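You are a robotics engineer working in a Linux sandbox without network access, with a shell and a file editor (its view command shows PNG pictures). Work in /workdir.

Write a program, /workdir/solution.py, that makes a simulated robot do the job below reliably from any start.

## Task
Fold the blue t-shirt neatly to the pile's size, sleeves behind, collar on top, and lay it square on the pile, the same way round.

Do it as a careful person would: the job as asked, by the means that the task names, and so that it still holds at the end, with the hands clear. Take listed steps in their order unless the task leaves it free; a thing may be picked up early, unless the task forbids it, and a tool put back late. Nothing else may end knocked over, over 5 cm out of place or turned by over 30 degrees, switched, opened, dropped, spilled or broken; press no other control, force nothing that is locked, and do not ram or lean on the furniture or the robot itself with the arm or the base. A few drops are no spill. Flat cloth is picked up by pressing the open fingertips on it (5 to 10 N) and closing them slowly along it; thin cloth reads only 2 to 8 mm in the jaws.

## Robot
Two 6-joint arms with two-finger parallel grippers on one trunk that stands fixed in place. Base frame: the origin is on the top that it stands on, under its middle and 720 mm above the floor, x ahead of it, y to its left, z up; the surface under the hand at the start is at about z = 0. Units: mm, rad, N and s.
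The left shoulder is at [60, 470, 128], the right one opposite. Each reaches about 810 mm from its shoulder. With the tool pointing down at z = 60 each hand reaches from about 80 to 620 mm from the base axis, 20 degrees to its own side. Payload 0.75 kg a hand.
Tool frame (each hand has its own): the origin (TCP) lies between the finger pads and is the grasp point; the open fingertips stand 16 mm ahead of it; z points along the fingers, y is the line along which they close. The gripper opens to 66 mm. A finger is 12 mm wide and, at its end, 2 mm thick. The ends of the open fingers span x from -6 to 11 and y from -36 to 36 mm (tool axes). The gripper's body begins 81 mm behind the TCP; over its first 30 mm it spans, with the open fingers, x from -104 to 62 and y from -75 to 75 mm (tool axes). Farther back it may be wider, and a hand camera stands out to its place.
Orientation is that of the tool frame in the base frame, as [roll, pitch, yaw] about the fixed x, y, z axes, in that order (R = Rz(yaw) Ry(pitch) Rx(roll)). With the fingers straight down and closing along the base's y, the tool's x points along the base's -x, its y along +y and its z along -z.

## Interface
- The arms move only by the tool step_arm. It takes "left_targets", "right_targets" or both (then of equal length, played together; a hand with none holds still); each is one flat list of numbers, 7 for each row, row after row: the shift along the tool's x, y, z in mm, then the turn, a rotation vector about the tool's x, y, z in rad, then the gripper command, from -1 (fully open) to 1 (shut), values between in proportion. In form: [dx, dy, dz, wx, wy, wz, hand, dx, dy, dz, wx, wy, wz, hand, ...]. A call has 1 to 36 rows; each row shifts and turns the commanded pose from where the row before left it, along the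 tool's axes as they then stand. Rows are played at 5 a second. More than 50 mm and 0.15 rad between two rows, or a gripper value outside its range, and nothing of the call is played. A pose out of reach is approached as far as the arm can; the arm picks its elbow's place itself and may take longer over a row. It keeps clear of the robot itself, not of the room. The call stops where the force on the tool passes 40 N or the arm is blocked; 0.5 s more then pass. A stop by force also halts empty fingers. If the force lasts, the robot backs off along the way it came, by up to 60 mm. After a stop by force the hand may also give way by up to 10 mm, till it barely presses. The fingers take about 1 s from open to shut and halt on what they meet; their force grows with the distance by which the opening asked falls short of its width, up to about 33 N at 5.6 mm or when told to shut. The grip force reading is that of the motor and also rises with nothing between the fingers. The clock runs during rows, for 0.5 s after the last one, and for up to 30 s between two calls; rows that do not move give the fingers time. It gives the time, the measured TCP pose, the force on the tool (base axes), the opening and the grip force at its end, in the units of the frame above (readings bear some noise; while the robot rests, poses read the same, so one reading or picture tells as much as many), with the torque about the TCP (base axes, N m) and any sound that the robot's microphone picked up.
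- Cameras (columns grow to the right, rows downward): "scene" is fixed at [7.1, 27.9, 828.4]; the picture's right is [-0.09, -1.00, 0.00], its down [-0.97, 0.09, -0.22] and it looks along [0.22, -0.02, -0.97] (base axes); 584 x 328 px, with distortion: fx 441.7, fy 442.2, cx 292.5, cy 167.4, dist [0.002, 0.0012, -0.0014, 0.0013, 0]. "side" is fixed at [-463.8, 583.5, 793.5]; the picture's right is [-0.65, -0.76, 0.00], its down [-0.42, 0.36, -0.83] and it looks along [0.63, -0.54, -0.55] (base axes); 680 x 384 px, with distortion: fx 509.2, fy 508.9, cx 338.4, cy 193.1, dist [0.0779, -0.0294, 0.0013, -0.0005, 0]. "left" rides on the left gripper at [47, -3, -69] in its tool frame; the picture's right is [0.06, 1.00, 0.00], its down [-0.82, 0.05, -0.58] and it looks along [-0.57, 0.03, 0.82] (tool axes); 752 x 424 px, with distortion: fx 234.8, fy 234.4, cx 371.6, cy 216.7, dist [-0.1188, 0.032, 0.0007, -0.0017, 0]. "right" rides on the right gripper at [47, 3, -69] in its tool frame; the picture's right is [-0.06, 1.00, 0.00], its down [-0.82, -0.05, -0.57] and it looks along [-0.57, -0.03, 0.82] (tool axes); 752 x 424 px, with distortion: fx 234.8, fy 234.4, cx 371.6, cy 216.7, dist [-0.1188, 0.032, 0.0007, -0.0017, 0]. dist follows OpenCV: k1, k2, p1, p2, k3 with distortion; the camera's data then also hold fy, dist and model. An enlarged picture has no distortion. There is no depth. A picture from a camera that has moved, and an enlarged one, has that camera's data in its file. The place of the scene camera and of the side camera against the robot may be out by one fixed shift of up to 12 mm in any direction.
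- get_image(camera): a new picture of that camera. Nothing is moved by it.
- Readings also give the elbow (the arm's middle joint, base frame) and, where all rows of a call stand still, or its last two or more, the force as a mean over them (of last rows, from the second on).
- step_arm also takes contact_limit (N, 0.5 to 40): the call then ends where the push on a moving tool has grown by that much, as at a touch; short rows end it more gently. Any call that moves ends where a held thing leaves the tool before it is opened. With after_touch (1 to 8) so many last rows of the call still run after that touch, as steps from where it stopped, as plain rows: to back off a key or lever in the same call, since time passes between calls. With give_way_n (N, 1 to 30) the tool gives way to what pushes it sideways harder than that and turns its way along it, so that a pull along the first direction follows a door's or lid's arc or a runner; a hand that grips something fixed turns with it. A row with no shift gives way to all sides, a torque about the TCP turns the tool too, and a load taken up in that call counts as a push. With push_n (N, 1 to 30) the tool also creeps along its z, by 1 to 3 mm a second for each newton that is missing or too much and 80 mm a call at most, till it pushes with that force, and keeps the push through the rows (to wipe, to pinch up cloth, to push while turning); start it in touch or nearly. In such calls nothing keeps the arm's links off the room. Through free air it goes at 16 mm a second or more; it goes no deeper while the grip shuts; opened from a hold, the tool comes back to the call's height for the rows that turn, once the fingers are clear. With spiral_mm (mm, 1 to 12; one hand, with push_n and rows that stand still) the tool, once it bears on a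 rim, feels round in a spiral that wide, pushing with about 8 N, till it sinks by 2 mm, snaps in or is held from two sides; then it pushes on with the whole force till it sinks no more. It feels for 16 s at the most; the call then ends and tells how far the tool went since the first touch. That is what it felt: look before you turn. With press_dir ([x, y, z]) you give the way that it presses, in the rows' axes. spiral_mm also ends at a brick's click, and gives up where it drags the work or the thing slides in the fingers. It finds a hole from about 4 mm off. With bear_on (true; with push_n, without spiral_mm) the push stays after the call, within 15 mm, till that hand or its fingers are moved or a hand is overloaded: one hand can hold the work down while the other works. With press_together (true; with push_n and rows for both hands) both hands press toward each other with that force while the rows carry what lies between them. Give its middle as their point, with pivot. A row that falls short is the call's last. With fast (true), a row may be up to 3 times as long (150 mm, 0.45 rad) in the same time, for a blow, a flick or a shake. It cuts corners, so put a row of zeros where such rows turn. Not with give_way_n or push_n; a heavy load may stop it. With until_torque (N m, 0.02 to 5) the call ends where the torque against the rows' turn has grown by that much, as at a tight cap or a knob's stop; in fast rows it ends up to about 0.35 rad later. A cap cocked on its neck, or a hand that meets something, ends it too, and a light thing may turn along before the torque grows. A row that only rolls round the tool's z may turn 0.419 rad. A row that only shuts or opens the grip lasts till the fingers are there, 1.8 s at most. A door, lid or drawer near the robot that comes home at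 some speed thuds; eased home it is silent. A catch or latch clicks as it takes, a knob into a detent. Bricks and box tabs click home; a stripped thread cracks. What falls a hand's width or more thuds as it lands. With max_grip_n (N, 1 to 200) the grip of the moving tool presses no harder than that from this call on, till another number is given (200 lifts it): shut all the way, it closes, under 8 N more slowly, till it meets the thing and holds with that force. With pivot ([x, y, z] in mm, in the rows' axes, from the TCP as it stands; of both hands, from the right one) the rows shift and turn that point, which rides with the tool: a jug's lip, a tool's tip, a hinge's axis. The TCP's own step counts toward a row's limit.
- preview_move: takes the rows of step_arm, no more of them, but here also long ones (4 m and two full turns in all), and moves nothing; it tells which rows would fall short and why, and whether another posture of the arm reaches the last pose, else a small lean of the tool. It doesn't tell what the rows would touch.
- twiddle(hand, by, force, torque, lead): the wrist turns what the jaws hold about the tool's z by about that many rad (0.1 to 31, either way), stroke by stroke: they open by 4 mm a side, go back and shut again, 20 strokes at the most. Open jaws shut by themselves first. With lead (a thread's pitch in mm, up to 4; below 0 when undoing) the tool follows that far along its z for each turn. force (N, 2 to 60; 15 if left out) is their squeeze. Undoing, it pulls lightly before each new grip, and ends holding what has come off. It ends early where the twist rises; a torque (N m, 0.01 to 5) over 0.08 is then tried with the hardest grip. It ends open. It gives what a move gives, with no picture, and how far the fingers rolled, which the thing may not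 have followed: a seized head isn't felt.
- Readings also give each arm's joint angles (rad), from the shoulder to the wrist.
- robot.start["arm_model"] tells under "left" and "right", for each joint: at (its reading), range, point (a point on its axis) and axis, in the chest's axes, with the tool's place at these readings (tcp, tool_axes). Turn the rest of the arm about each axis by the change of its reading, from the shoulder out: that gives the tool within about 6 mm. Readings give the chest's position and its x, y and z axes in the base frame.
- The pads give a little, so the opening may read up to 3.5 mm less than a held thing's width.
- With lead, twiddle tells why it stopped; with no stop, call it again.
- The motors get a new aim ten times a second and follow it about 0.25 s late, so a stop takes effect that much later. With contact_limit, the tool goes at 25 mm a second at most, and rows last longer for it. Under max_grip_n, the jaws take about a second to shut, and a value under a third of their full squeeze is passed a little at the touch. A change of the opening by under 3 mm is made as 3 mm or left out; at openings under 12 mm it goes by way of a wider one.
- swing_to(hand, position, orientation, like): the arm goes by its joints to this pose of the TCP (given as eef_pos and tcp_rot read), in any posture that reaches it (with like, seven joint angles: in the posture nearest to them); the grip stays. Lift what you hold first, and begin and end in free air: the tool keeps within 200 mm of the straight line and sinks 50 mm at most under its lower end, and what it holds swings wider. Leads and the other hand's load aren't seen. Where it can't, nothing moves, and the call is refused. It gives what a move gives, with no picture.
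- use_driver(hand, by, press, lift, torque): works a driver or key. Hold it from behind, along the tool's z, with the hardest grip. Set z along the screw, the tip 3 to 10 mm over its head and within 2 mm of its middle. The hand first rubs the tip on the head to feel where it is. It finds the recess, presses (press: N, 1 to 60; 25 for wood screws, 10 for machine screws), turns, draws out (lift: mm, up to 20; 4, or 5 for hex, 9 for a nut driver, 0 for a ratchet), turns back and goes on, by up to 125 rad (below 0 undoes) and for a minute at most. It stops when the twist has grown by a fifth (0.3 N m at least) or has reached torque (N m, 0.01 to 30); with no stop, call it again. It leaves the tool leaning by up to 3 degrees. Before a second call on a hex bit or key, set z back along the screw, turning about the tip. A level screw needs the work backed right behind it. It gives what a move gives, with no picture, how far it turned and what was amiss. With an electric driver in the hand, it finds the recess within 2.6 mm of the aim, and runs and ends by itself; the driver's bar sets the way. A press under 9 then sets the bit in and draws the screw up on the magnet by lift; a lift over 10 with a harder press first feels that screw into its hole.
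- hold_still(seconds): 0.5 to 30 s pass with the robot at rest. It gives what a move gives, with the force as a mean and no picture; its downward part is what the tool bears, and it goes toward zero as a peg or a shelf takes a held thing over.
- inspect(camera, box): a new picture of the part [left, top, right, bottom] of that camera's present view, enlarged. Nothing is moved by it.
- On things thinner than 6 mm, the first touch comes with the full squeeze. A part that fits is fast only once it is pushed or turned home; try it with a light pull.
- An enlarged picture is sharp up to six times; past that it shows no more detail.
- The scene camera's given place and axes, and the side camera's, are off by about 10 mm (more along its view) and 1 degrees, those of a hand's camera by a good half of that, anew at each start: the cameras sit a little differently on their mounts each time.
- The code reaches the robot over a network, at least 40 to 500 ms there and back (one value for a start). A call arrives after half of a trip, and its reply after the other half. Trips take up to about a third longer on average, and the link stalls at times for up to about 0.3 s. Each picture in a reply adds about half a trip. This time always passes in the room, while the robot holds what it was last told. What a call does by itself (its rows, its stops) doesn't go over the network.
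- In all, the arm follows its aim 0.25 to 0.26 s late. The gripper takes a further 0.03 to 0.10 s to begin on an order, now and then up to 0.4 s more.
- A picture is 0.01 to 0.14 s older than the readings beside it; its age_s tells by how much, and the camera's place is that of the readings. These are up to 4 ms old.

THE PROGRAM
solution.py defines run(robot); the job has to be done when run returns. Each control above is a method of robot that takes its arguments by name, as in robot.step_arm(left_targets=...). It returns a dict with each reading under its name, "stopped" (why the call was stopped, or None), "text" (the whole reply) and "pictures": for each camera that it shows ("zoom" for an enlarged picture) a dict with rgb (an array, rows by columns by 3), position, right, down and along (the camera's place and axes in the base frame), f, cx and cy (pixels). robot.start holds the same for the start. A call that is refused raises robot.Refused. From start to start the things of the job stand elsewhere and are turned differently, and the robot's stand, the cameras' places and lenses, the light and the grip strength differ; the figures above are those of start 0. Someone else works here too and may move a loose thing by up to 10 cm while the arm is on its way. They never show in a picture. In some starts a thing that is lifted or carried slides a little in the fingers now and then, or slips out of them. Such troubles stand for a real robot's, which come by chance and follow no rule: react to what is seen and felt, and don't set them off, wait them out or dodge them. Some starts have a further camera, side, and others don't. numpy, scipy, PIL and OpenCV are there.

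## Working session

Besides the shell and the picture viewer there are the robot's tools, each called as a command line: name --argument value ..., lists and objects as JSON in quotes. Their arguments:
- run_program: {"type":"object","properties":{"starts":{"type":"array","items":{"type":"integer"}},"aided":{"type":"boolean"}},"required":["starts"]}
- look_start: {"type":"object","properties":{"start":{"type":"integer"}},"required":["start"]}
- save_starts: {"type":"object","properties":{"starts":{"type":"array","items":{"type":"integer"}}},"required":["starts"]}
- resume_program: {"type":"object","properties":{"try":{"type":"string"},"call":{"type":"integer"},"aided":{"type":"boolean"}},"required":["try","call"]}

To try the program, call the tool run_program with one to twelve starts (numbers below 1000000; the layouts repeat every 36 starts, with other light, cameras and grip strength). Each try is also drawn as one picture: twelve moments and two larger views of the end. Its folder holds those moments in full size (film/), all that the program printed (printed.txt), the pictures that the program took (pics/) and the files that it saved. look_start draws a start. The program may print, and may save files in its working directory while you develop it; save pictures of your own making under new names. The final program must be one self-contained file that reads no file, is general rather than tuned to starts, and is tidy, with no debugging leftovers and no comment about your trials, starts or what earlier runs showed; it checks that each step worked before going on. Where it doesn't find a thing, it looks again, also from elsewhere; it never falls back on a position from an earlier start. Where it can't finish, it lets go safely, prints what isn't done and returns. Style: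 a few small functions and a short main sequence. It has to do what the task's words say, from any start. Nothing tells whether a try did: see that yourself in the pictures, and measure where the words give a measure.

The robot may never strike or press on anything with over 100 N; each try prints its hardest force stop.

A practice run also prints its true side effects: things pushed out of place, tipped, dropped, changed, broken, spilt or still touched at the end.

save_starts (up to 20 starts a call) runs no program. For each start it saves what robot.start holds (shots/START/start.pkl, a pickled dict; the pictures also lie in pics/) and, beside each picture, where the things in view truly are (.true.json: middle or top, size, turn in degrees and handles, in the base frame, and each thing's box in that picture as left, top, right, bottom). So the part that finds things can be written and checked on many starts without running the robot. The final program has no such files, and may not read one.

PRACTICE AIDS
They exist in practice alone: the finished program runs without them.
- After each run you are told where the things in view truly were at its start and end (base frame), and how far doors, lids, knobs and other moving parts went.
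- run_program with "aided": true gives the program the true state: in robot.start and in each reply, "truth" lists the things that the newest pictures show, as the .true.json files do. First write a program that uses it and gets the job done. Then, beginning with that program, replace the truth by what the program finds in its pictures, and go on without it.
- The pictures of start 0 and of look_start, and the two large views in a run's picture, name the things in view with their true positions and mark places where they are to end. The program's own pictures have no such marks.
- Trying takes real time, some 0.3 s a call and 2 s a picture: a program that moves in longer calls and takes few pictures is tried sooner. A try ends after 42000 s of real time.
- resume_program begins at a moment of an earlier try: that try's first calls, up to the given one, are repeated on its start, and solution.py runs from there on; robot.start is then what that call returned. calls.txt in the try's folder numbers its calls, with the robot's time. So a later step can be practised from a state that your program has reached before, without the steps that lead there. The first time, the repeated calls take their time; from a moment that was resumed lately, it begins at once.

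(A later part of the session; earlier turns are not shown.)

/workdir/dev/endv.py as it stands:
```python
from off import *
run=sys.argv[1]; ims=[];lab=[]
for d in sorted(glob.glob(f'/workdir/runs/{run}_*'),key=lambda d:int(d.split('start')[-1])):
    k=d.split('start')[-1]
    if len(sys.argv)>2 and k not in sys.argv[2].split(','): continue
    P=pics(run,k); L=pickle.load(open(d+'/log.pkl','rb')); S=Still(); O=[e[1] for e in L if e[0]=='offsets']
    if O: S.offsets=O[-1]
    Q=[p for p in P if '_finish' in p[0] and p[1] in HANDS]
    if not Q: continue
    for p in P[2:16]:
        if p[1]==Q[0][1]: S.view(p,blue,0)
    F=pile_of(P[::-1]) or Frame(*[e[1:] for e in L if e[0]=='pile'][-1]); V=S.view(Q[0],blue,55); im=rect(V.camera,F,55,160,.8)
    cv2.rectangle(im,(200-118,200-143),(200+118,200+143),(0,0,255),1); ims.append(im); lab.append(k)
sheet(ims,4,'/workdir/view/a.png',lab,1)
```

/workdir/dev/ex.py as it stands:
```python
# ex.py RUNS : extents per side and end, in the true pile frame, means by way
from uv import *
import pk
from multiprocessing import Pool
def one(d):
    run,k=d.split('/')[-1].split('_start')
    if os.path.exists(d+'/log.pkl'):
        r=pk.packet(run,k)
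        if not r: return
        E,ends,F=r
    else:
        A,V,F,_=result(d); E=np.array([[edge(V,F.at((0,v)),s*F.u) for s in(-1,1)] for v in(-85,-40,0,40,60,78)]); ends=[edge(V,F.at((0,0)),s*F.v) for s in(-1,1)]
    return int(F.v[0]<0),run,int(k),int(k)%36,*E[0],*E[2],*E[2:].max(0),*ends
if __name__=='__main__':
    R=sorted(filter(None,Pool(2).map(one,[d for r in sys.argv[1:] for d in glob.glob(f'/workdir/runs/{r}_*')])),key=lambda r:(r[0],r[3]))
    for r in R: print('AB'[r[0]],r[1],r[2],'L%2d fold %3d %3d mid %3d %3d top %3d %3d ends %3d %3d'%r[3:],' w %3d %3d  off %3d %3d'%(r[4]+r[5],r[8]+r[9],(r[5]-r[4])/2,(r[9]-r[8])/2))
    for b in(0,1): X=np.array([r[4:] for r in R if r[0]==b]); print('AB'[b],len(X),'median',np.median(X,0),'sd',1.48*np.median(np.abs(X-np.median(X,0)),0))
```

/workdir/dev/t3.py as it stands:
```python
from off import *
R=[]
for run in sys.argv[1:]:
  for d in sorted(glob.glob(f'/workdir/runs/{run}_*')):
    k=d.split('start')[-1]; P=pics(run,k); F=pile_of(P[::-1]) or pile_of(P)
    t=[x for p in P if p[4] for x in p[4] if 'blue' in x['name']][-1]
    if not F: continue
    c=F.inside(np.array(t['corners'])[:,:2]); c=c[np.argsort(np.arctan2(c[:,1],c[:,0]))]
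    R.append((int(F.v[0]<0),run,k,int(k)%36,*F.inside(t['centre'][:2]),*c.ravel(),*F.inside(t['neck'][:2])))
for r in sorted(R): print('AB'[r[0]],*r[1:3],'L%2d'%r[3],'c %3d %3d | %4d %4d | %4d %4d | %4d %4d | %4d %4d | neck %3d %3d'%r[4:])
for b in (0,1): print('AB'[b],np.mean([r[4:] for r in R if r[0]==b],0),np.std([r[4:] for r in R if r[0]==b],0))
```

run_program --starts '[437,473,424,426,417,435,448,450,425,429,444,423]' --aided true

```text
start 437: the program ran to its end; ended at 207 s after 146 calls; force stops 0; side effects: none; picture: runs/052_start437/film.png
truly, at the start (base frame, mm): blue t-shirt middle [161.0, -160.0, 25.0], its own corners (two of the hem, then the upper outer ends) [[201.0, -168.0, 2.0], [153.0, -126.0, 39.0], [122.0, -58.0, 18.0], [229.0, -255.0, 1.0]], the middle of its top edge [34.0, -127.0, 5.0], 23% lying open; folded t-shirt middle [140.0, 219.0, 31.0], turned 62.0 degrees; folded t-shirt middle [132.0, 216.0, 10.0], turned 59.0 degrees
truly, at the end (base frame, mm): blue t-shirt middle [144.0, 209.0, 54.0], its own corners (two of the hem, then the upper outer ends) [[44.0, 185.0, 50.0], [114.0, 293.0, 48.0], [66.0, 244.0, 44.0], [104.0, 264.0, 52.0]], the middle of its top edge [19.0, 243.0, 41.0], 31% lying open; folded t-shirt middle [140.0, 219.0, 31.0], turned 62.0 degrees; folded t-shirt middle [132.0, 216.0, 10.0], turned 59.0 degrees

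start 473: the program ran to its end; ended at 265 s after 144 calls; force stops 0; side effects: none; picture: runs/052_start473/film.png
truly, at the start (base frame, mm): blue t-shirt middle [161.0, -160.0, 25.0], its own corners (two of the hem, then the upper outer ends) [[201.0, -168.0, 2.0], [153.0, -126.0, 39.0], [122.0, -58.0, 18.0], [229.0, -255.0, 1.0]], the middle of its top edge [34.0, -127.0, 5.0], 23% lying open; folded t-shirt middle [140.0, 219.0, 31.0], turned 62.0 degrees
truly, at the end (base frame, mm): blue t-shirt middle [148.0, 209.0, 55.0], its own corners (two of the hem, then the upper outer ends) [[54.0, 187.0, 47.0], [123.0, 277.0, 51.0], [78.0, 235.0, 43.0], [114.0, 269.0, 63.0]], the middle of its top edge [27.0, 249.0, 42.0], 31% lying open; folded t-shirt middle [140.0, 219.0, 31.0], turned 62.0 degrees; folded t-shirt middle [132.0, 216.0, 10.0], turned 59.0 degrees

start 424: the program ran to its end; ended at 215 s after 147 calls; force stops 0; side effects: none; picture: runs/052_start424/film.png
truly, at the start (base frame, mm): blue t-shirt middle [178.0, -77.0, 25.0], its own corners (two of the hem, then the upper outer ends) [[213.0, -97.0, 2.0], [180.0, -42.0, 39.0], [172.0, 32.0, 18.0], [212.0, -189.0, 1.0]], the middle of its top edge [68.0, -6.0, 5.0], 22% lying open; folded t-shirt middle [273.0, 261.0, 31.0], turned 65.0 degrees; folded t-shirt middle [264.0, 257.0, 10.0], turned 63.0 degrees
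truly, at the end (base frame, mm): blue t-shirt middle [283.0, 255.0, 58.0], its own corners (two of the hem, then the upper outer ends) [[200.0, 246.0, 50.0], [251.0, 292.0, 50.0], [224.0, 274.0, 43.0], [253.0, 318.0, 62.0]], the middle of its top edge [167.0, 297.0, 43.0], 28% lying open; folded t-shirt middle [273.0, 261.0, 31.0], turned 65.0 degrees; folded t-shirt middle [264.0, 257.0, 10.0], turned 63.0 degrees

start 426: the program ran to its end; ended at 258 s after 143 calls; force stops 0; side effects: none; picture: runs/052_start426/film.png
truly, at the start (base frame, mm): blue t-shirt middle [230.0, -38.0, 25.0], its own corners (two of the hem, then the upper outer ends) [[263.0, -61.0, 2.0], [236.0, -4.0, 39.0], [237.0, 72.0, 18.0], [253.0, -152.0, 1.0]], the middle of its top edge [129.0, 45.0, 5.0], 23% lying open; folded t-shirt middle [220.0, 252.0, 31.0], turned 63.0 degrees; folded t-shirt middle [211.0, 248.0, 10.0], turned 61.0 degrees
truly, at the end (base frame, mm): blue t-shirt middle [233.0, 255.0, 58.0], its own corners (two of the hem, then the upper outer ends) [[171.0, 250.0, 58.0], [182.0, 294.0, 51.0], [167.0, 266.0, 47.0], [198.0, 309.0, 69.0]], the middle of its top edge [120.0, 310.0, 43.0], 29% lying open; folded t-shirt middle [220.0, 252.0, 31.0], turned 63.0 degrees; folded t-shirt middle [211.0, 248.0, 10.0], turned 61.0 degrees

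start 417: the program ran to its end; ended at 242 s after 143 calls; force stops 0; side effects: none; picture: runs/052_start417/film.png
truly, at the start (base frame, mm): blue t-shirt middle [230.0, 61.0, 25.0], its own corners (two of the hem, then the upper outer ends) [[199.0, 87.0, 2.0], [221.0, 27.0, 39.0], [215.0, -47.0, 18.0], [216.0, 177.0, 1.0]], the middle of its top edge [325.0, -30.0, 5.0], 23% lying open; folded t-shirt middle [244.0, -243.0, 31.0], turned -115.0 degrees; folded t-shirt middle [253.0, -239.0, 10.0], turned -118.0 degrees
truly, at the end (base frame, mm): blue t-shirt middle [231.0, -241.0, 56.0], its own corners (two of the hem, then the upper outer ends) [[294.0, -246.0, 51.0], [261.0, -308.0, 50.0], [283.0, -294.0, 49.0], [288.0, -270.0, 46.0]], the middle of its top edge [342.0, -299.0, 43.0], 31% lying open; folded t-shirt middle [244.0, -243.0, 31.0], turned -115.0 degrees; folded t-shirt middle [253.0, -239.0, 10.0], turned -118.0 degrees

start 435: the program ran to its end; ended at 197 s after 143 calls; force stops 0; side effects: none; picture: runs/052_start435/film.png
truly, at the start (base frame, mm): blue t-shirt middle [216.0, 14.0, 25.0], its own corners (two of the hem, then the upper outer ends) [[185.0, 40.0, 2.0], [207.0, -20.0, 39.0], [200.0, -94.0, 18.0], [203.0, 130.0, 1.0]], the middle of its top edge [310.0, -77.0, 5.0], 22% lying open; folded t-shirt middle [188.0, -275.0, 31.0], turned -100.0 degrees; folded t-shirt middle [198.0, -277.0, 10.0], turned -103.0 degrees
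truly, at the end (base frame, mm): blue t-shirt middle [179.0, -272.0, 58.0], its own corners (two of the hem, then the upper outer ends) [[241.0, -239.0, 48.0], [230.0, -350.0, 51.0], [252.0, -257.0, 61.0], [221.0, -268.0, 44.0]], the middle of its top edge [304.0, -301.0, 38.0], 29% lying open; folded t-shirt middle [188.0, -274.0, 31.0], turned -100.0 degrees; folded t-shirt middle [198.0, -277.0, 10.0], turned -103.0 degrees

start 448: the program ran to its end; ended at 232 s after 144 calls; force stops 0; side effects: none; picture: runs/052_start448/film.png
truly, at the start (base frame, mm): blue t-shirt middle [158.0, 108.0, 25.0], its own corners (two of the hem, then the upper outer ends) [[118.0, 108.0, 2.0], [174.0, 77.0, 39.0], [218.0, 16.0, 18.0], [72.0, 187.0, 1.0]], the middle of its top edge [289.0, 101.0, 5.0], 22% lying open; folded t-shirt middle [221.0, -233.0, 31.0], turned -109.0 degrees; folded t-shirt middle [230.0, -231.0, 10.0], turned -111.0 degrees
truly, at the end (base frame, mm): blue t-shirt middle [213.0, -224.0, 57.0], its own corners (two of the hem, then the upper outer ends) [[276.0, -197.0, 47.0], [260.0, -297.0, 51.0], [282.0, -200.0, 64.0], [264.0, -249.0, 42.0]], the middle of its top edge [331.0, -277.0, 42.0], 30% lying open; folded t-shirt middle [221.0, -233.0, 31.0], turned -109.0 degrees; folded t-shirt middle [230.0, -231.0, 10.0], turned -111.0 degrees

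start 450: the program ran to its end; ended at 228 s after 143 calls; force stops 0; side effects: none; picture: runs/052_start450/film.png
truly, at the start (base frame, mm): blue t-shirt middle [160.0, -99.0, 25.0], its own corners (two of the hem, then the upper outer ends) [[193.0, -123.0, 2.0], [167.0, -65.0, 39.0], [168.0, 10.0, 18.0], [181.0, -214.0, 1.0]], the middle of its top edge [60.0, -15.0, 5.0], 23% lying open; folded t-shirt middle [213.0, 203.0, 31.0], turned 118.0 degrees; folded t-shirt middle [207.0, 199.0, 10.0], turned 115.0 degrees
truly, at the end (base frame, mm): blue t-shirt middle [223.0, 202.0, 55.0], its own corners (two of the hem, then the upper outer ends) [[180.0, 117.0, 44.0], [145.0, 212.0, 49.0], [141.0, 171.0, 50.0], [155.0, 190.0, 56.0]], the middle of its top edge [123.0, 120.0, 38.0], 31% lying open; folded t-shirt middle [213.0, 203.0, 31.0], turned 118.0 degrees; folded t-shirt middle [207.0, 199.0, 10.0], turned 115.0 degrees

start 425: the program ran to its end; ended at 197 s after 143 calls; force stops 0; side effects: none; picture: runs/052_start425/film.png
truly, at the start (base frame, mm): blue t-shirt middle [203.0, -7.0, 25.0], its own corners (two of the hem, then the upper outer ends) [[240.0, -23.0, 2.0], [202.0, 28.0, 39.0], [186.0, 101.0, 18.0], [249.0, -114.0, 1.0]], the middle of its top edge [86.0, 52.0, 5.0], 23% lying open; folded t-shirt middle [243.0, 286.0, 31.0], turned 114.0 degrees; folded t-shirt middle [235.0, 279.0, 10.0], turned 112.0 degrees
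truly, at the end (base frame, mm): blue t-shirt middle [254.0, 289.0, 57.0], its own corners (two of the hem, then the upper outer ends) [[209.0, 230.0, 47.0], [189.0, 292.0, 45.0], [186.0, 271.0, 44.0], [180.0, 302.0, 62.0]], the middle of its top edge [140.0, 233.0, 43.0], 29% lying open; folded t-shirt middle [243.0, 286.0, 31.0], turned 114.0 degrees; folded t-shirt middle [235.0, 279.0, 10.0], turned 112.0 degrees

start 429: the program ran to its end; ended at 212 s after 143 calls; force stops 0; side effects: none; picture: runs/052_start429/film.png
truly, at the start (base frame, mm): blue t-shirt middle [159.0, -124.0, 25.0], its own corners (two of the hem, then the upper outer ends) [[199.0, -128.0, 2.0], [148.0, -90.0, 38.0], [113.0, -26.0, 16.0], [234.0, -213.0, 1.0]], the middle of its top edge [30.0, -100.0, 5.0], 22% lying open
truly, at the end (base frame, mm): blue t-shirt middle [90.0, 215.0, 57.0], its own corners (two of the hem, then the upper outer ends) [[-2.0, 215.0, 45.0], [73.0, 263.0, 47.0], [58.0, 271.0, 43.0], [59.0, 290.0, 64.0]], the middle of its top edge [-19.0, 280.0, 43.0], 29% lying open; folded t-shirt middle [81.0, 218.0, 31.0], turned 62.0 degrees; folded t-shirt middle [72.0, 215.0, 10.0], turned 59.0 degrees

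start 444: the program ran to its end; ended at 243 s after 143 calls; force stops 0; side effects: none; picture: runs/052_start444/film.png
truly, at the start (base frame, mm): blue t-shirt middle [253.0, 76.0, 25.0], its own corners (two of the hem, then the upper outer ends) [[213.0, 73.0, 2.0], [270.0, 45.0, 39.0], [318.0, -13.0, 18.0], [164.0, 151.0, 1.0]], the middle of its top edge [385.0, 76.0, 5.0], 23% lying open; folded t-shirt middle [144.0, -208.0, 31.0], turned -112.0 degrees; folded t-shirt middle [153.0, -204.0, 10.0], turned -115.0 degrees
truly, at the end (base frame, mm): blue t-shirt middle [129.0, -204.0, 59.0], its own corners (two of the hem, then the upper outer ends) [[195.0, -189.0, 52.0], [163.0, -268.0, 54.0], [200.0, -210.0, 63.0], [183.0, -203.0, 45.0]], the middle of its top edge [242.0, -250.0, 43.0], 28% lying open; folded t-shirt middle [144.0, -208.0, 31.0], turned -112.0 degrees; folded t-shirt middle [153.0, -204.0, 10.0], turned -115.0 degrees

start 423: the program ran to its end; ended at 234 s after 143 calls; force stops 0; side effects: none; picture: runs/052_start423/film.png
truly, at the start (base frame, mm): blue t-shirt middle [226.0, -88.0, 25.0], its own corners (two of the hem, then the upper outer ends) [[255.0, -116.0, 2.0], [237.0, -55.0, 38.0], [248.0, 19.0, 18.0], [231.0, -205.0, 1.0]], the middle of its top edge [137.0, 9.0, 5.0], 23% lying open; folded t-shirt middle [260.0, 229.0, 31.0], turned 103.0 degrees; folded t-shirt middle [250.0, 216.0, 10.0], turned 100.0 degrees
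truly, at the end (base frame, mm): blue t-shirt middle [273.0, 232.0, 58.0], its own corners (two of the hem, then the upper outer ends) [[245.0, 187.0, 59.0], [209.0, 249.0, 57.0], [231.0, 205.0, 45.0], [195.0, 233.0, 55.0]], the middle of its top edge [153.0, 214.0, 43.0], 29% lying open; folded t-shirt middle [260.0, 229.0, 31.0], turned 103.0 degrees; folded t-shirt middle [250.0, 216.0, 10.0], turned 100.0 degrees
```

```bash
cd /workdir/dev; python3 ex.py 052; python3 t3.py 052; grep -H "Not done\|CRASH" ../runs/052_*/log.txt; python3 endv.py 052
```

```text
A 052 435 L 3 fold  92  89 mid  97  93 top  97  96 ends 110 110  w 181 193  off  -1   0
A 052 444 L12 fold  82  93 mid  85 102 top  87 106 ends 119 100  w 175 193  off   5   9
A 052 448 L16 fold  87  86 mid 102  91 top 102  96 ends 122 107  w 173 198  off   0  -3
A 052 417 L21 fold  74  82 mid  98  97 top  98 100 ends 112 114  w 156 198  off   4   1
B 052 473 L 5 fold  95  78 mid 104  83 top 112  88 ends 114 117  w 173 200  off  -8 -12
B 052 437 L 5 fold  97  84 mid 110  87 top 117  89 ends 108 122  w 181 206  off  -6 -14
B 052 450 L18 fold  88  95 mid 103  92 top 109  96 ends 108 123  w 183 205  off   3  -6
B 052 423 L27 fold  90  84 mid  92  95 top  98 101 ends 113 107  w 174 199  off  -3   1
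B 052 424 L28 fold  75  91 mid  91  94 top  97  94 ends 119 104  w 166 191  off   8  -1
B 052 425 L29 fold  99  79 mid 100  94 top 100 108 ends 118 106  w 178 208  off -10   4
B 052 426 L30 fold  65 102 mid  79 105 top  86 115 ends 115 116  w 167 201  off  18  14
B 052 429 L33 fold  90  87 mid  94  87 top  96  90 ends 107 119  w 177 186  off  -1  -3
A 4 median [ 84.5  87.5  97.5  95.   97.5  98.  115.5 108.5] sd [7.4 5.2 3.7 4.4 3.7 3.  6.7 5.2]
B 8 median [ 90.   85.5  97.   93.   99.   95.  113.5 116.5] sd [8.9 8.9 8.9 5.9 9.6 8.9 7.4 8.9]
A 052 417 L21 c   3 -12 |  -91 -107 |   88 -102 |  103   92 |  -75  113 | neck   9 112
A 052 435 L 3 c   0  -9 |  -80 -107 |   89 -100 |   83  109 |  -76  114 | neck   6 118
A 052 444 L12 c   1 -15 |  -79 -105 |   85 -106 |   91   95 |  -76  102 | neck   2 106
A 052 448 L16 c  -5 -10 |  -81 -113 |   84 -105 |   80  111 |  -97   95 | neck   5 118
B 052 423 L27 c   0 -13 |  -88 -104 |   81 -112 |   97  103 |  -95   79 | neck   9 107
B 052 424 L28 c  -1 -11 |  -79 -106 |   84  -99 |   73  109 | -101   91 | neck -12 111
B 052 425 L29 c  -1 -11 |  -88 -101 |   72 -107 |   91   89 |  -94  102 | neck  -6 115
B 052 426 L30 c   8 -10 |  -70 -110 |   90 -104 |  101   94 |  -89   98 | neck   6 115
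B 052 429 L33 c   1  -9 |  -77 -102 |   89 -105 |   79  111 |  -82  111 | neck   7 117
B 052 437 L 5 c  -6  -8 |  -88 -109 |   79 -104 |   87  108 | -115   92 | neck -35 118
B 052 450 L18 c  -5  -8 |  -90 -103 |   88 -109 |   85  106 | -108   96 | neck -31 118
B 052 473 L 5 c  -5 -11 |  -91 -109 |   85 -108 |   88  101 | -110   90 | neck -26 113
A [  -0.2  -11.9  -83.1 -108.6   87.1 -103.8   89.5  101.9  -81.2  106.7    6.   114.1] [3.6 2.3 4.7 3.1 2.1 2.3 9.  8.3 9.4 7.9 2.5 5. ]
B [  -1.3  -10.5  -84.3 -106.1   84.  -106.5   88.1  103.   -99.8   95.3  -11.   114.7] [ 4.6  1.7  6.9  3.1  5.6  3.5  8.5  7.1 10.6  8.6 17.1  3.5]
```

View /workdir/view/a.png

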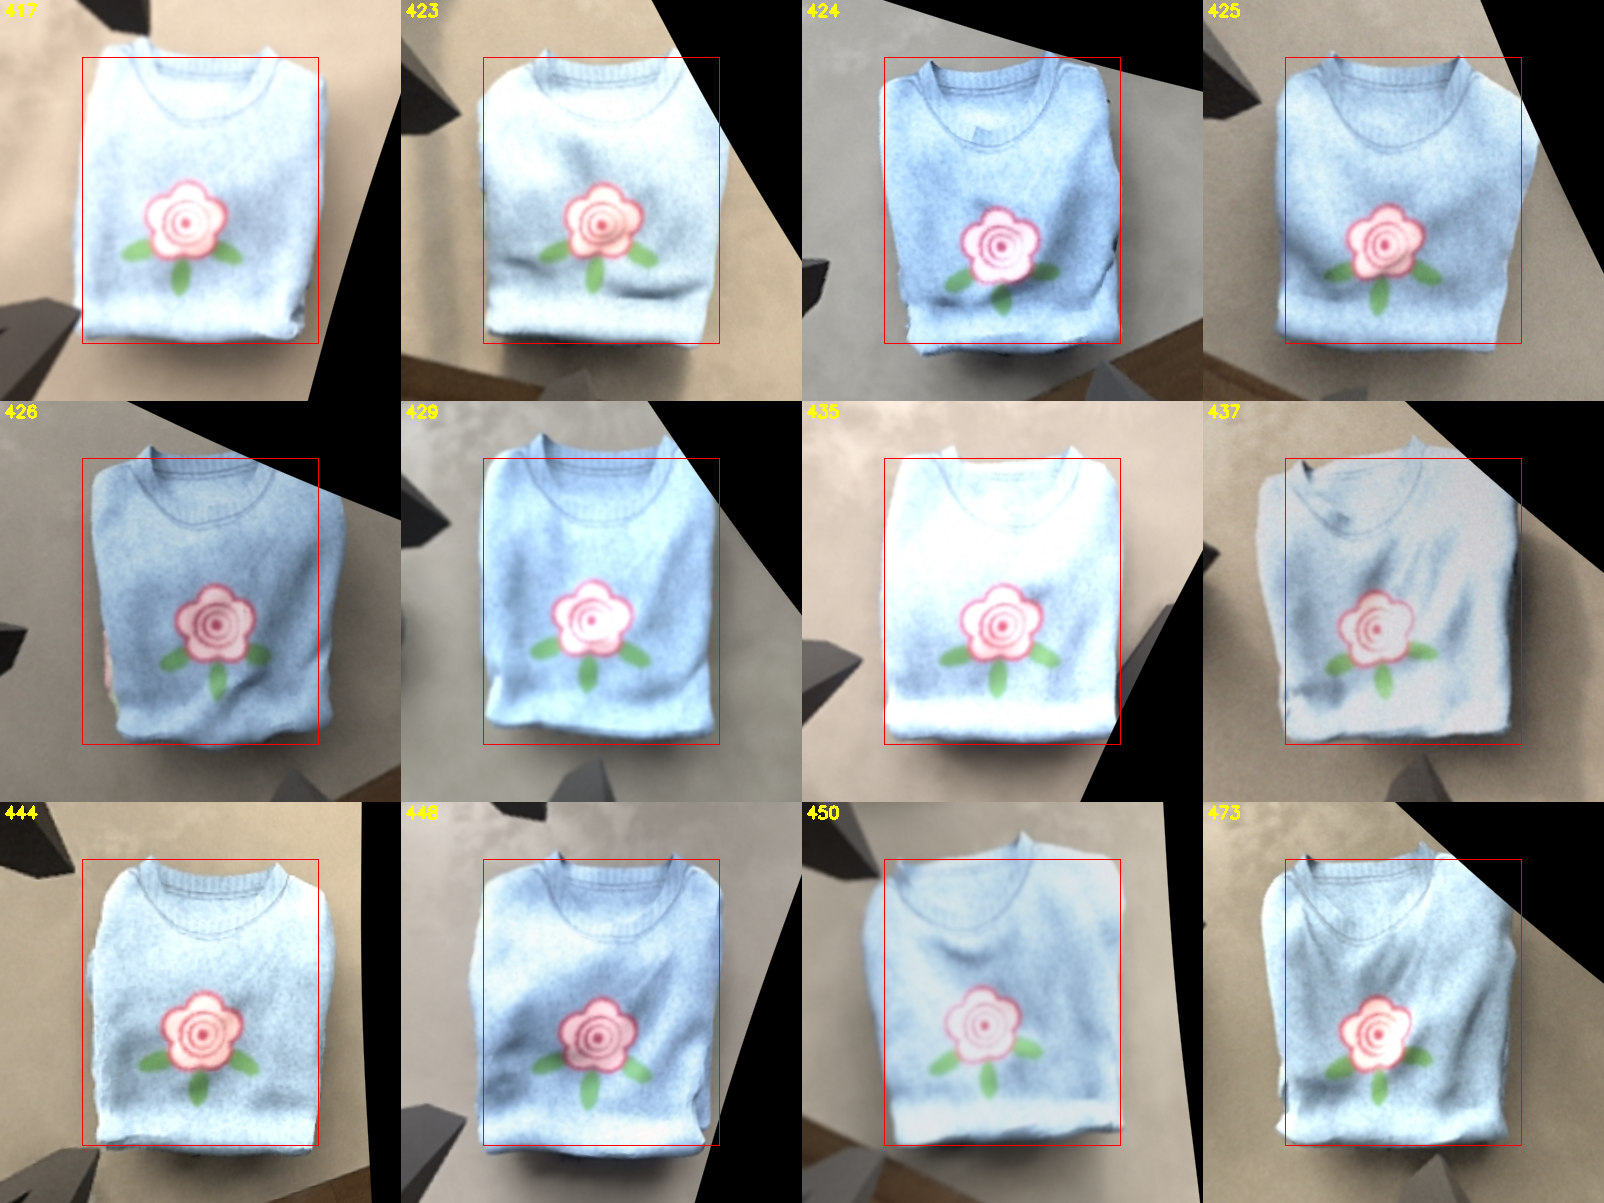

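```bash
cd /workdir; ls; ls dev | head -100; wc -l dev/core.py solution.py; cmp dev/core.py dev/core_v20.py && echo same
```

```text
dev
pics
runs
shots
solution.py
start0
view
all.py
av.py
b1.py
b2.py
b3.py
b4.py
bu.py
c1.py
c2.py
c3.py
c4.py
c5.py
cf.py
cm.py
cmp.py
core.py
core_v1.py
core_v10.py
core_v11.py
core_v12.py
core_v13.py
core_v14.py
core_v15.py
core_v16.py
core_v17.py
core_v18.py
core_v19.py
core_v2.py
core_v20.py
core_v3.py
core_v4.py
core_v5.py
core_v6.py
core_v7.py
core_v8.py
core_v9.py
cv1.py
dry.sh
e10.py
e11.py
e12.py
e2.py
e3.py
e4.py
e5.py
e6.py
e7.py
e8.py
e9.py
el.py
endv.py
er.py
ex.py
exa.py
exb.py
f1.py
fake.py
first.py
fl.py
fr.py
fr2.py
g1.py
g2.py
g3.py
g4.py
g5.py
geo.py
gh.py
ghost.py
grips.py
gs.py
gv.py
gw.py
h1.py
h2.py
hg.py
hp.py
hv.py
j1.py
k1.py
k10.py
k2.py
k3.py
k4.py
k5.py
k6.py
k7.py
k8.py
k9.py
kc.py
kin.py
lay.py
ld.py
le.py
leans.py
lg.py
lib0.py
lib1.py
lv.py
lv43.py
  870 dev/core.py
  977 solution.py
 1847 total
same
```

```bash
cd /workdir; sed -n 1,330p dev/core.py
```

```text
"""Fold the crumpled blue t-shirt and lay it on the pile.

The shirt is lifted by its cuffs and spread, taken again at the hem and at a shoulder, laid down
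to and fro so that both sides and sleeves fold behind, picked up across its middle and laid doubled
on the pile. Lengths are in mm and angles in rad, in the base frame unless a Frame is named.
"""
from collections import namedtuple
from contextlib import suppress

import cv2
import numpy as np
from scipy.ndimage import binary_dilation, binary_erosion, binary_fill_holes
from scipy.optimize import least_squares
from scipy.spatial.transform import Rotation

HANDS = ("left", "right")
SIDE = {"left": 1, "right": -1}
ARM_ROOT = {hand: np.array([60.0, 470 * SIDE[hand], 128]) for hand in HANDS}
REACH, TO_TIPS = 782, 12
OPEN, SHUT, KEEP = 66, 0, np.nan

# The spread shirt: u across from its middle, v from the collar down to the hem.
HALF_SHIRT = [(0, 8), (30, 6), (53, 0), (140, 43), (247, 100), (199, 180), (157, 171), (157, 422)]
SHIRT = HALF_SHIRT + [(-u, v) for u, v in HALF_SHIRT[::-1]]
STRIP_WIDTH, STRIP_LENGTH, FOLDED_LENGTH = 172, 422, 229

# The crumpled shirt from above: u runs from the cuff at one end to the cuff at the other.
HEAP = [(238, 22), (208, 51), (195, 46), (148, 56), (112, 73), (85, 61), (61, 70), (38, 52), (37, 13),
        (25, 5), (5, 4), (-6, -18), (8, -29), (11, -38), (-7, -83), (17, -107), (44, -97), (61, -103),
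        (133, -69), (161, -84), (189, -60), (196, -46), (249, -22)]

# A place to pinch: its point on an outline, the way that the hand faces there, the hand's lean and opening,
# how far (mm, rad) it may be from a guess, its height, and the parts of the outline (middle, half size)
# by which it is found at first and at last. The collar's two corners keep the shoulder from sliding along its seam.
Grip = namedtuple("Grip", "name outline point facing lean jaws doubt z parts")
COLLAR = (0, 8), (90, 40)
CUFFS = (Grip("the first cuff", HEAP, (8, -14), (1, 0), 0.3, 50, (110, 0.15), 18, [((8, -14), (90, 100))]),
         Grip("the second cuff", HEAP, (230, -10), (-1, 0), 0.3, 44, (110, 0.15), 8, [((230, -10), (90, 100))]))
HEM = Grip("the hem", SHIRT, (96, 401), (0, -1), 0.25, 60, (75, 0.6), 5, [((130, 415), (85, 60))])
SHOULDER = Grip("the shoulder", SHIRT, (89, 36), (0, 1), 0.2, 46, (36, 0.2), 6, [((62, 8), (80, 50)), COLLAR])

# The rim of the pile's top (u, v from its middle toward the collar, z); its print is a hole in the outline.
HALF_RIM = [(0, 95, 30), (19, 96, 31), (37, 100, 32), (52, 104, 31), (64, 94, 33), (79, 89, 33), (90, 82, 33),
            (89, 44, 37), (87, 0, 39), (85, -55, 38), (83, -92, 36), (77, -104, 33), (54, -108, 33), (0, -112, 32)]
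RIM = np.array(HALF_RIM + [(-u, v, z) for u, v, z in HALF_RIM[-2::-1]], float)
HALF_PILE = [corner[:2] for corner in HALF_RIM] + [(0, -69), (21, -60), (30, -39), (21, -18), (0, -9)]
PILE = HALF_PILE + [(-u, v) for u, v in HALF_PILE[::-1]]
PILE_SIZE, RIM_LEVEL, PILE_TOP = (189, 224), 35, 42

# Views of the pile for the hand beside it and for the other: distance, slant outward and sideways, turn of the hand.
NEAR_VIEWS = [(340, 0, 0, 0), (200, 0, 0.2, -1.8), (200, -0.15, 0, 0), (200, 0, -0.25, 1.8), (340, 0, -0.2, 1.8)]
FAR_VIEWS = [(340, 0.65, -0.3, -1.8), (340, 0.9, 0, 0), (200, 0.9, -0.3, 0), (200, 0.65, 0, 1.5), (340, 0.6, 0, 1.8)]

# By how much each joint and two tilts of the tool are usually misread.
USUAL_OFFSETS = np.radians([0.9, 0.25, 0.3, 2.3, 2.3, 2.5, 0.5, 0.5])


class Trouble(Exception):
    """A step has not worked and the job cannot go on."""


# ---------------------------------------------------------------- geometry

def unit(angle):
    return np.array([np.cos(angle), np.sin(angle)])


def heading(vector):
    return np.arctan2(vector[1], vector[0])


def left_of(vector):
    return np.array([-vector[1], vector[0]])


def wrap(angle, around=0.0, period=2 * np.pi):
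    return around + (angle - around + period / 2) % period - period / 2


class Frame:
    """Axes on the table with v along angle; u lies to its right, or to its left if flip is -1."""

    def __init__(self, origin, angle, flip=1):
        self.origin, self.angle, self.flip = np.array(origin, float), angle, flip
        self.v = unit(angle)
        self.u = -flip * left_of(self.v)

    def at(self, points):
        return self.origin + np.asarray(points, float) @ [self.u, self.v]

    def inside(self, xy):
        return (np.asarray(xy) - self.origin) @ np.transpose([self.u, self.v])

    def pinned(self, point, xy, turn=0.0):
        """This frame turned and shifted so that its own point comes to lie at xy."""
        angle = self.angle + turn
        return Frame(xy - Frame((0, 0), angle, self.flip).at(point), angle, self.flip)


# ---------------------------------------------------------------- arms

def aim(xy=(KEEP, KEEP), z=KEEP, yaw=KEEP, lean=(KEEP, KEEP), jaws=KEEP):
    """A goal for one hand. It faces along yaw, closes across that, and its fingers tilt toward lean."""
    return np.array([*xy, z, yaw, *lean, jaws], float)


def tilt(lean):
    return Rotation.from_rotvec(np.asarray(lean) @ [[0, -1, 0], [1, 0, 0]])


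def orientation(lean, yaw):
    return tilt(lean) * Rotation.from_euler("yz", [np.pi, yaw])


def posture(hand, wrists):
    """For each place of the wrist: the upper arm's angle from upright and the forearm's direction."""
    arm = wrists - ARM_ROOT[hand]
    length, level = np.linalg.norm(arm, axis=1), np.linalg.norm(arm[:, :2], axis=1)
    slope, bend = np.arctan2(level, arm[:, 2]), np.arccos(np.minimum(length / 606, 1))
    return slope - bend, np.c_[arm[:, :2] * (np.sin(slope + bend) / level)[:, None], np.cos(slope + bend)]


def joints(hand, position, rotation):
    """Points and axes of the arm's six joints at a tool pose, and of two tilts of the tool itself."""
    root, (tool_x, tool_y, fingers) = ARM_ROOT[hand], rotation.apply(np.eye(3))
    wrist, tips = position - 200 * fingers, position + 16 * fingers
    forearm = posture(hand, wrist[None])[1][0]
    across = (*left_of(unit(heading(wrist - root))), 0)
    axes = np.array([(0, 0, 1), across, across, forearm, np.cross(forearm, fingers), fingers, tool_x, tool_y])
    points = np.array([root, root, wrist - 300 * forearm, wrist, wrist, wrist, tips, tips])
    return points, axes / np.linalg.norm(axes, axis=1)[:, None]


def joint_angles(hand, position, rotation):
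    """The angles of the joints that carry weight, in the order of joints()."""
    fingers = rotation.apply([0, 0, 1])
    wrist = position - 200 * fingers
    (upper_arm,), (forearm,) = posture(hand, wrist[None])
    elbow, pitch = np.arccos(forearm[2]) - upper_arm, np.arccos(forearm @ fingers)
    return np.array([heading(wrist - ARM_ROOT[hand]), upper_arm, elbow, 0, pitch, 0, 0, 0])


def trailing(angles):
    """How far each joint trails its command, going back and forth; the shoulder's way back is against the load."""
    reach = np.sin(angles[1]) + np.sin(angles[1] + angles[2])
    return np.radians([[-0.1, -0.1 - 0.42 * reach ** 2, -0.7, 0, -0.4, 0, 0, 0], [0.1, 0.5, 0.3, 0, 0.2, 0, 0, 0]])


def displaced(hand, pose, offsets):
    """The tool pose that results when the joints are turned by small offsets."""
    (position, rotation), (points, axes) = pose, joints(hand, *pose)
    turns = axes * offsets[:, None]
    return position + np.cross(turns, position - points).sum(0), Rotation.from_rotvec(turns.sum(0)) * rotation


def from_pole(points):
    """The distance from the axis of the camera pole, which leans back between the arms."""
    return np.hypot(points[..., 0] + np.interp(points[..., 2], [55, 425], [0, 117]), points[..., 1])


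def strain(hand, goal, leans):
    """How far each lean is from what the arm can do at a goal without meeting its own stand.
    A straight wrist, at which the arm may stall, counts a little too."""
    root = ARM_ROOT[hand]
    wrist, body, bulge = (goal[:3] + tilt(leans).apply((*ahead * unit(goal[3]), up))
                          for ahead, up in ((0, 200), (24, 69), (37, 56)))
    (upper_arm, forearm), fingers = posture(hand, wrist), (goal[:3] - wrist) / 200
    straightness = (forearm * fingers).sum(1)
    excess = [np.linalg.norm(wrist - root, axis=1) - 594,
              300 * (upper_arm - 1.39),
              200 * (np.cos(2.08) - straightness),
              10 * (0.27 + fingers[:, 2] - forearm[:, 2] * straightness),
              45 - ((wrist - root)[:, :2] * (1, -SIDE[hand])).max(1),
              175 - np.linalg.norm(bulge - (*root[:2], 61), axis=1),
              130 - from_pole(body),
              93 - from_pole(wrist - forearm * np.arange(0, 200, 40)[:, None, None]).min(0)]
    return np.maximum(excess, 0).sum(0)


def nearest_lean(hand, goal):
    """The goal's lean, or the nearest one that the arm can take; the fingers go level only if they must."""
    lean = goal[4:6]
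    if strain(hand, goal, lean[None])[0] > 0:
        for spacing in (0.1, 0.01):
            leans = lean + spacing * np.mgrid[-16:17, -16:17].reshape(2, -1).T
            change, flat = np.linalg.norm(leans - goal[4:6], axis=1), np.linalg.norm(leans, axis=1) - 1.3
            lean = leans[np.argmin(strain(hand, goal, leans) + change + 4 * np.maximum(flat, 0))]
    return lean


def into_reach(hand, xy, z):
    """The least level shift that brings a place within the hand's reach."""
    back, above = ARM_ROOT[hand][:2] - xy, max(z - ARM_ROOT[hand][2], 112)
    return back * max(0, 1 - np.sqrt(REACH ** 2 - above ** 2) / np.linalg.norm(back))


def tool_pose(hand, goal):
    return goal[:3], orientation(nearest_lean(hand, goal), goal[3])


def levelled(hand, goal):
    """The goal turned so that the hand faces the way it has to lean, which keeps both fingertips level."""
    lean = nearest_lean(hand, goal)
    return aim(goal[:2], goal[2], heading(lean), lean, goal[6])


def jaw_command(opening):
    return float(np.clip(1 - 2 * opening / OPEN, -1, 1))


class Arms:
    """Moves the hands through goals. Readings and commands differ from the real poses by the joints' offsets."""

    def __init__(self, robot):
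        self.robot, self.readings = robot, robot.start
        self.goal, self.sent, self.angles, self.lead = {}, {}, {}, {}
        self.offsets, self.mounts = dict.fromkeys(HANDS, np.zeros(8)), dict.fromkeys(HANDS, np.zeros(3))
        self.greys = dict.fromkeys(HANDS, 0)
        for hand in HANDS:
            self.take_measured(hand, self.opening(hand))

    def read_pose(self, hand):
        return np.array(self.readings[hand + "_eef_pos"]), Rotation.from_euler("xyz", self.readings[hand + "_tcp_rot"])

    def pose(self, hand):
        return displaced(hand, self.read_pose(hand), self.offsets[hand])

    def opening(self, hand):
        return self.readings[hand + "_gripper_width"]

    def holds(self, hand):
        return 1 < self.opening(hand) < 15

    def take_measured(self, hand, jaws):
        self.sent[hand], (position, rotation) = self.read_pose(hand), self.pose(hand)
        self.angles[hand], self.lead[hand] = joint_angles(hand, position, rotation), np.zeros(8)
        fingers = rotation.apply([0, 0, 1])
        lean = unit(heading(fingers)) * np.arccos(np.clip(-fingers[2], -1, 1))
        yaw = heading((tilt(lean).inv() * rotation).apply([-1, 0, 0]))
        self.goal[hand] = aim(position[:2], position[2], wrap(yaw, heading(position - ARM_ROOT[hand])), lean, jaws)

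    def command(self, hand, goal):
        """The pose to send for a goal: it allows for the offsets and leads each joint the way that it moves."""
        pose = tool_pose(hand, goal)
        angles = joint_angles(hand, *pose)
        self.lead[hand] = np.clip(self.lead[hand] + 4 * wrap(angles - self.angles[hand]), *trailing(angles))
        self.angles[hand] = angles
        return displaced(hand, pose, self.lead[hand] - self.offsets[hand])

    def true_up(self, hand):
        """Make the next move good what the hand has sagged; in height alone if the cloth may be pulling at it."""
        position, rotation = displaced(hand, self.read_pose(hand), self.lead[hand])
        if self.goal[hand][6] == SHUT:
            position[:2], rotation = self.sent[hand][0][:2], self.sent[hand][1]
        self.sent[hand] = position, rotation

    def true_up_together(self):
        """Make the next move good what both hands have trailed, except along the cloth that they hold between them."""
        gaps = {hand: displaced(hand, self.read_pose(hand), self.lead[hand])[0] - self.sent[hand][0] for hand in HANDS}
        between = self.sent["left"][0] - self.sent["right"][0]
        pull = between * (between @ (gaps["left"] - gaps["right"])) / (2 * between @ between)
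        for hand in HANDS:
            self.sent[hand] = self.sent[hand][0] + gaps[hand] - SIDE[hand] * pull, self.sent[hand][1]

    def plan(self, leg, hands, step):
        """Rows that lead the hands to the goals of one leg, each with the pose where it ends."""
        start = dict(self.goal)
        for hand in set(hands) & set(leg):
            goal = self.goal[hand] = np.where(np.isnan(leg[hand]), start[hand], leg[hand])
            goal[:2] += into_reach(hand, goal[:2], goal[2])
            goal[3] = wrap(goal[3], heading(goal[:2] - ARM_ROOT[hand][:2]))
        ways = {hand: self.goal[hand] - start[hand] for hand in hands}
        count = max(max(np.linalg.norm(way[:3]) / leg.get("step", step), np.linalg.norm(way[3:6]) / 0.13)
                    for way in ways.values())
        for share in np.linspace(0, 1, max(int(np.ceil(count)), leg.get("rows", 1)) + 1)[1:]:
            poses = {hand: self.command(hand, start[hand] + ways[hand] * share) for hand in hands}
            steps = {hand: (position - self.sent[hand][0], (self.sent[hand][1].inv() * rotation).as_rotvec())
                     for hand, (position, rotation) in poses.items()}
            parts = 1 + int(max(max(np.linalg.norm(shift) / 49.5, np.linalg.norm(turn) / 0.149)
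                                for shift, turn in steps.values()))
            for _ in range(parts):
                row = {}
                for hand, (shift, turn) in steps.items():
                    position, rotation = self.sent[hand]
                    row[hand] = [*rotation.inv().apply(shift / parts), *turn / parts, jaw_command(self.goal[hand][6])]
                    self.sent[hand] = position + shift / parts, rotation * Rotation.from_rotvec(turn / parts)
                yield row, dict(self.sent)

    def move(self, *legs, step=45, **options):
        """Play legs like {hand: aim(...)}; a leg may also name its "step" in mm or its least number of "rows"."""
        hands = [hand for hand in HANDS if any(hand in leg for leg in legs)]
        rows = [row for leg in legs for row in self.plan(leg, hands, step)]
        for first in range(0, len(rows), 36):
            batch = rows[first:first + 36]
            targets = {hand + "_targets": [float(x) for row, _ in batch for x in row[hand]] for hand in hands}
            self.readings = self.robot.step_arm(**targets, **options)
            short = max(np.linalg.norm(self.read_pose(hand)[0] - batch[-1][1][hand][0]) for hand in hands) > 55
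            if self.readings["stopped"] or short:
                for hand in hands:
                    self.take_measured(hand, self.goal[hand][6])
                raise Trouble(self.readings["stopped"] or "an arm fell short of its goal")
        for hand in hands:
            self.true_up(hand)

    def open_jaws(self, openings):
        """Settle, then open the fingers in a row of their own, which lasts till they are there."""
        self.move({hand: aim() for hand in openings})
        self.readings = self.robot.step_arm(**{hand + "_targets": [0.0] * 6 + [jaw_command(jaws)]
                                               for hand, jaws in openings.items()})
        for hand, jaws in openings.items():
            self.goal[hand][6] = jaws
            self.true_up(hand)

    def rise(self, hands, z):
        low = [hand for hand in hands if self.goal[hand][2] < z]
        if low:
            self.move({hand: aim(z=z) for hand in low})

    def park(self, hands=HANDS):
        self.rise(hands, 170)
        self.move({hand: aim((215, 370 * SIDE[hand]), 320, -SIDE[hand] * np.pi / 2, (0, -0.22 * SIDE[hand]), OPEN)
                   for hand in hands})

    def let_go(self, hands, away=(0, 0)):
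        """Open a little, so that the fingers do not spread the cloth, and draw them out of it."""
        goals = {hand: self.goal[hand] for hand in hands}
        self.open_jaws(dict.fromkeys(hands, 30))
        self.move(dict({hand: aim(goal[:2] + away, goal[2] + 45) for hand, goal in goals.items()}, step=25),
                  {hand: aim(z=max(130, goal[2] + 60)) for hand, goal in goals.items()})
```

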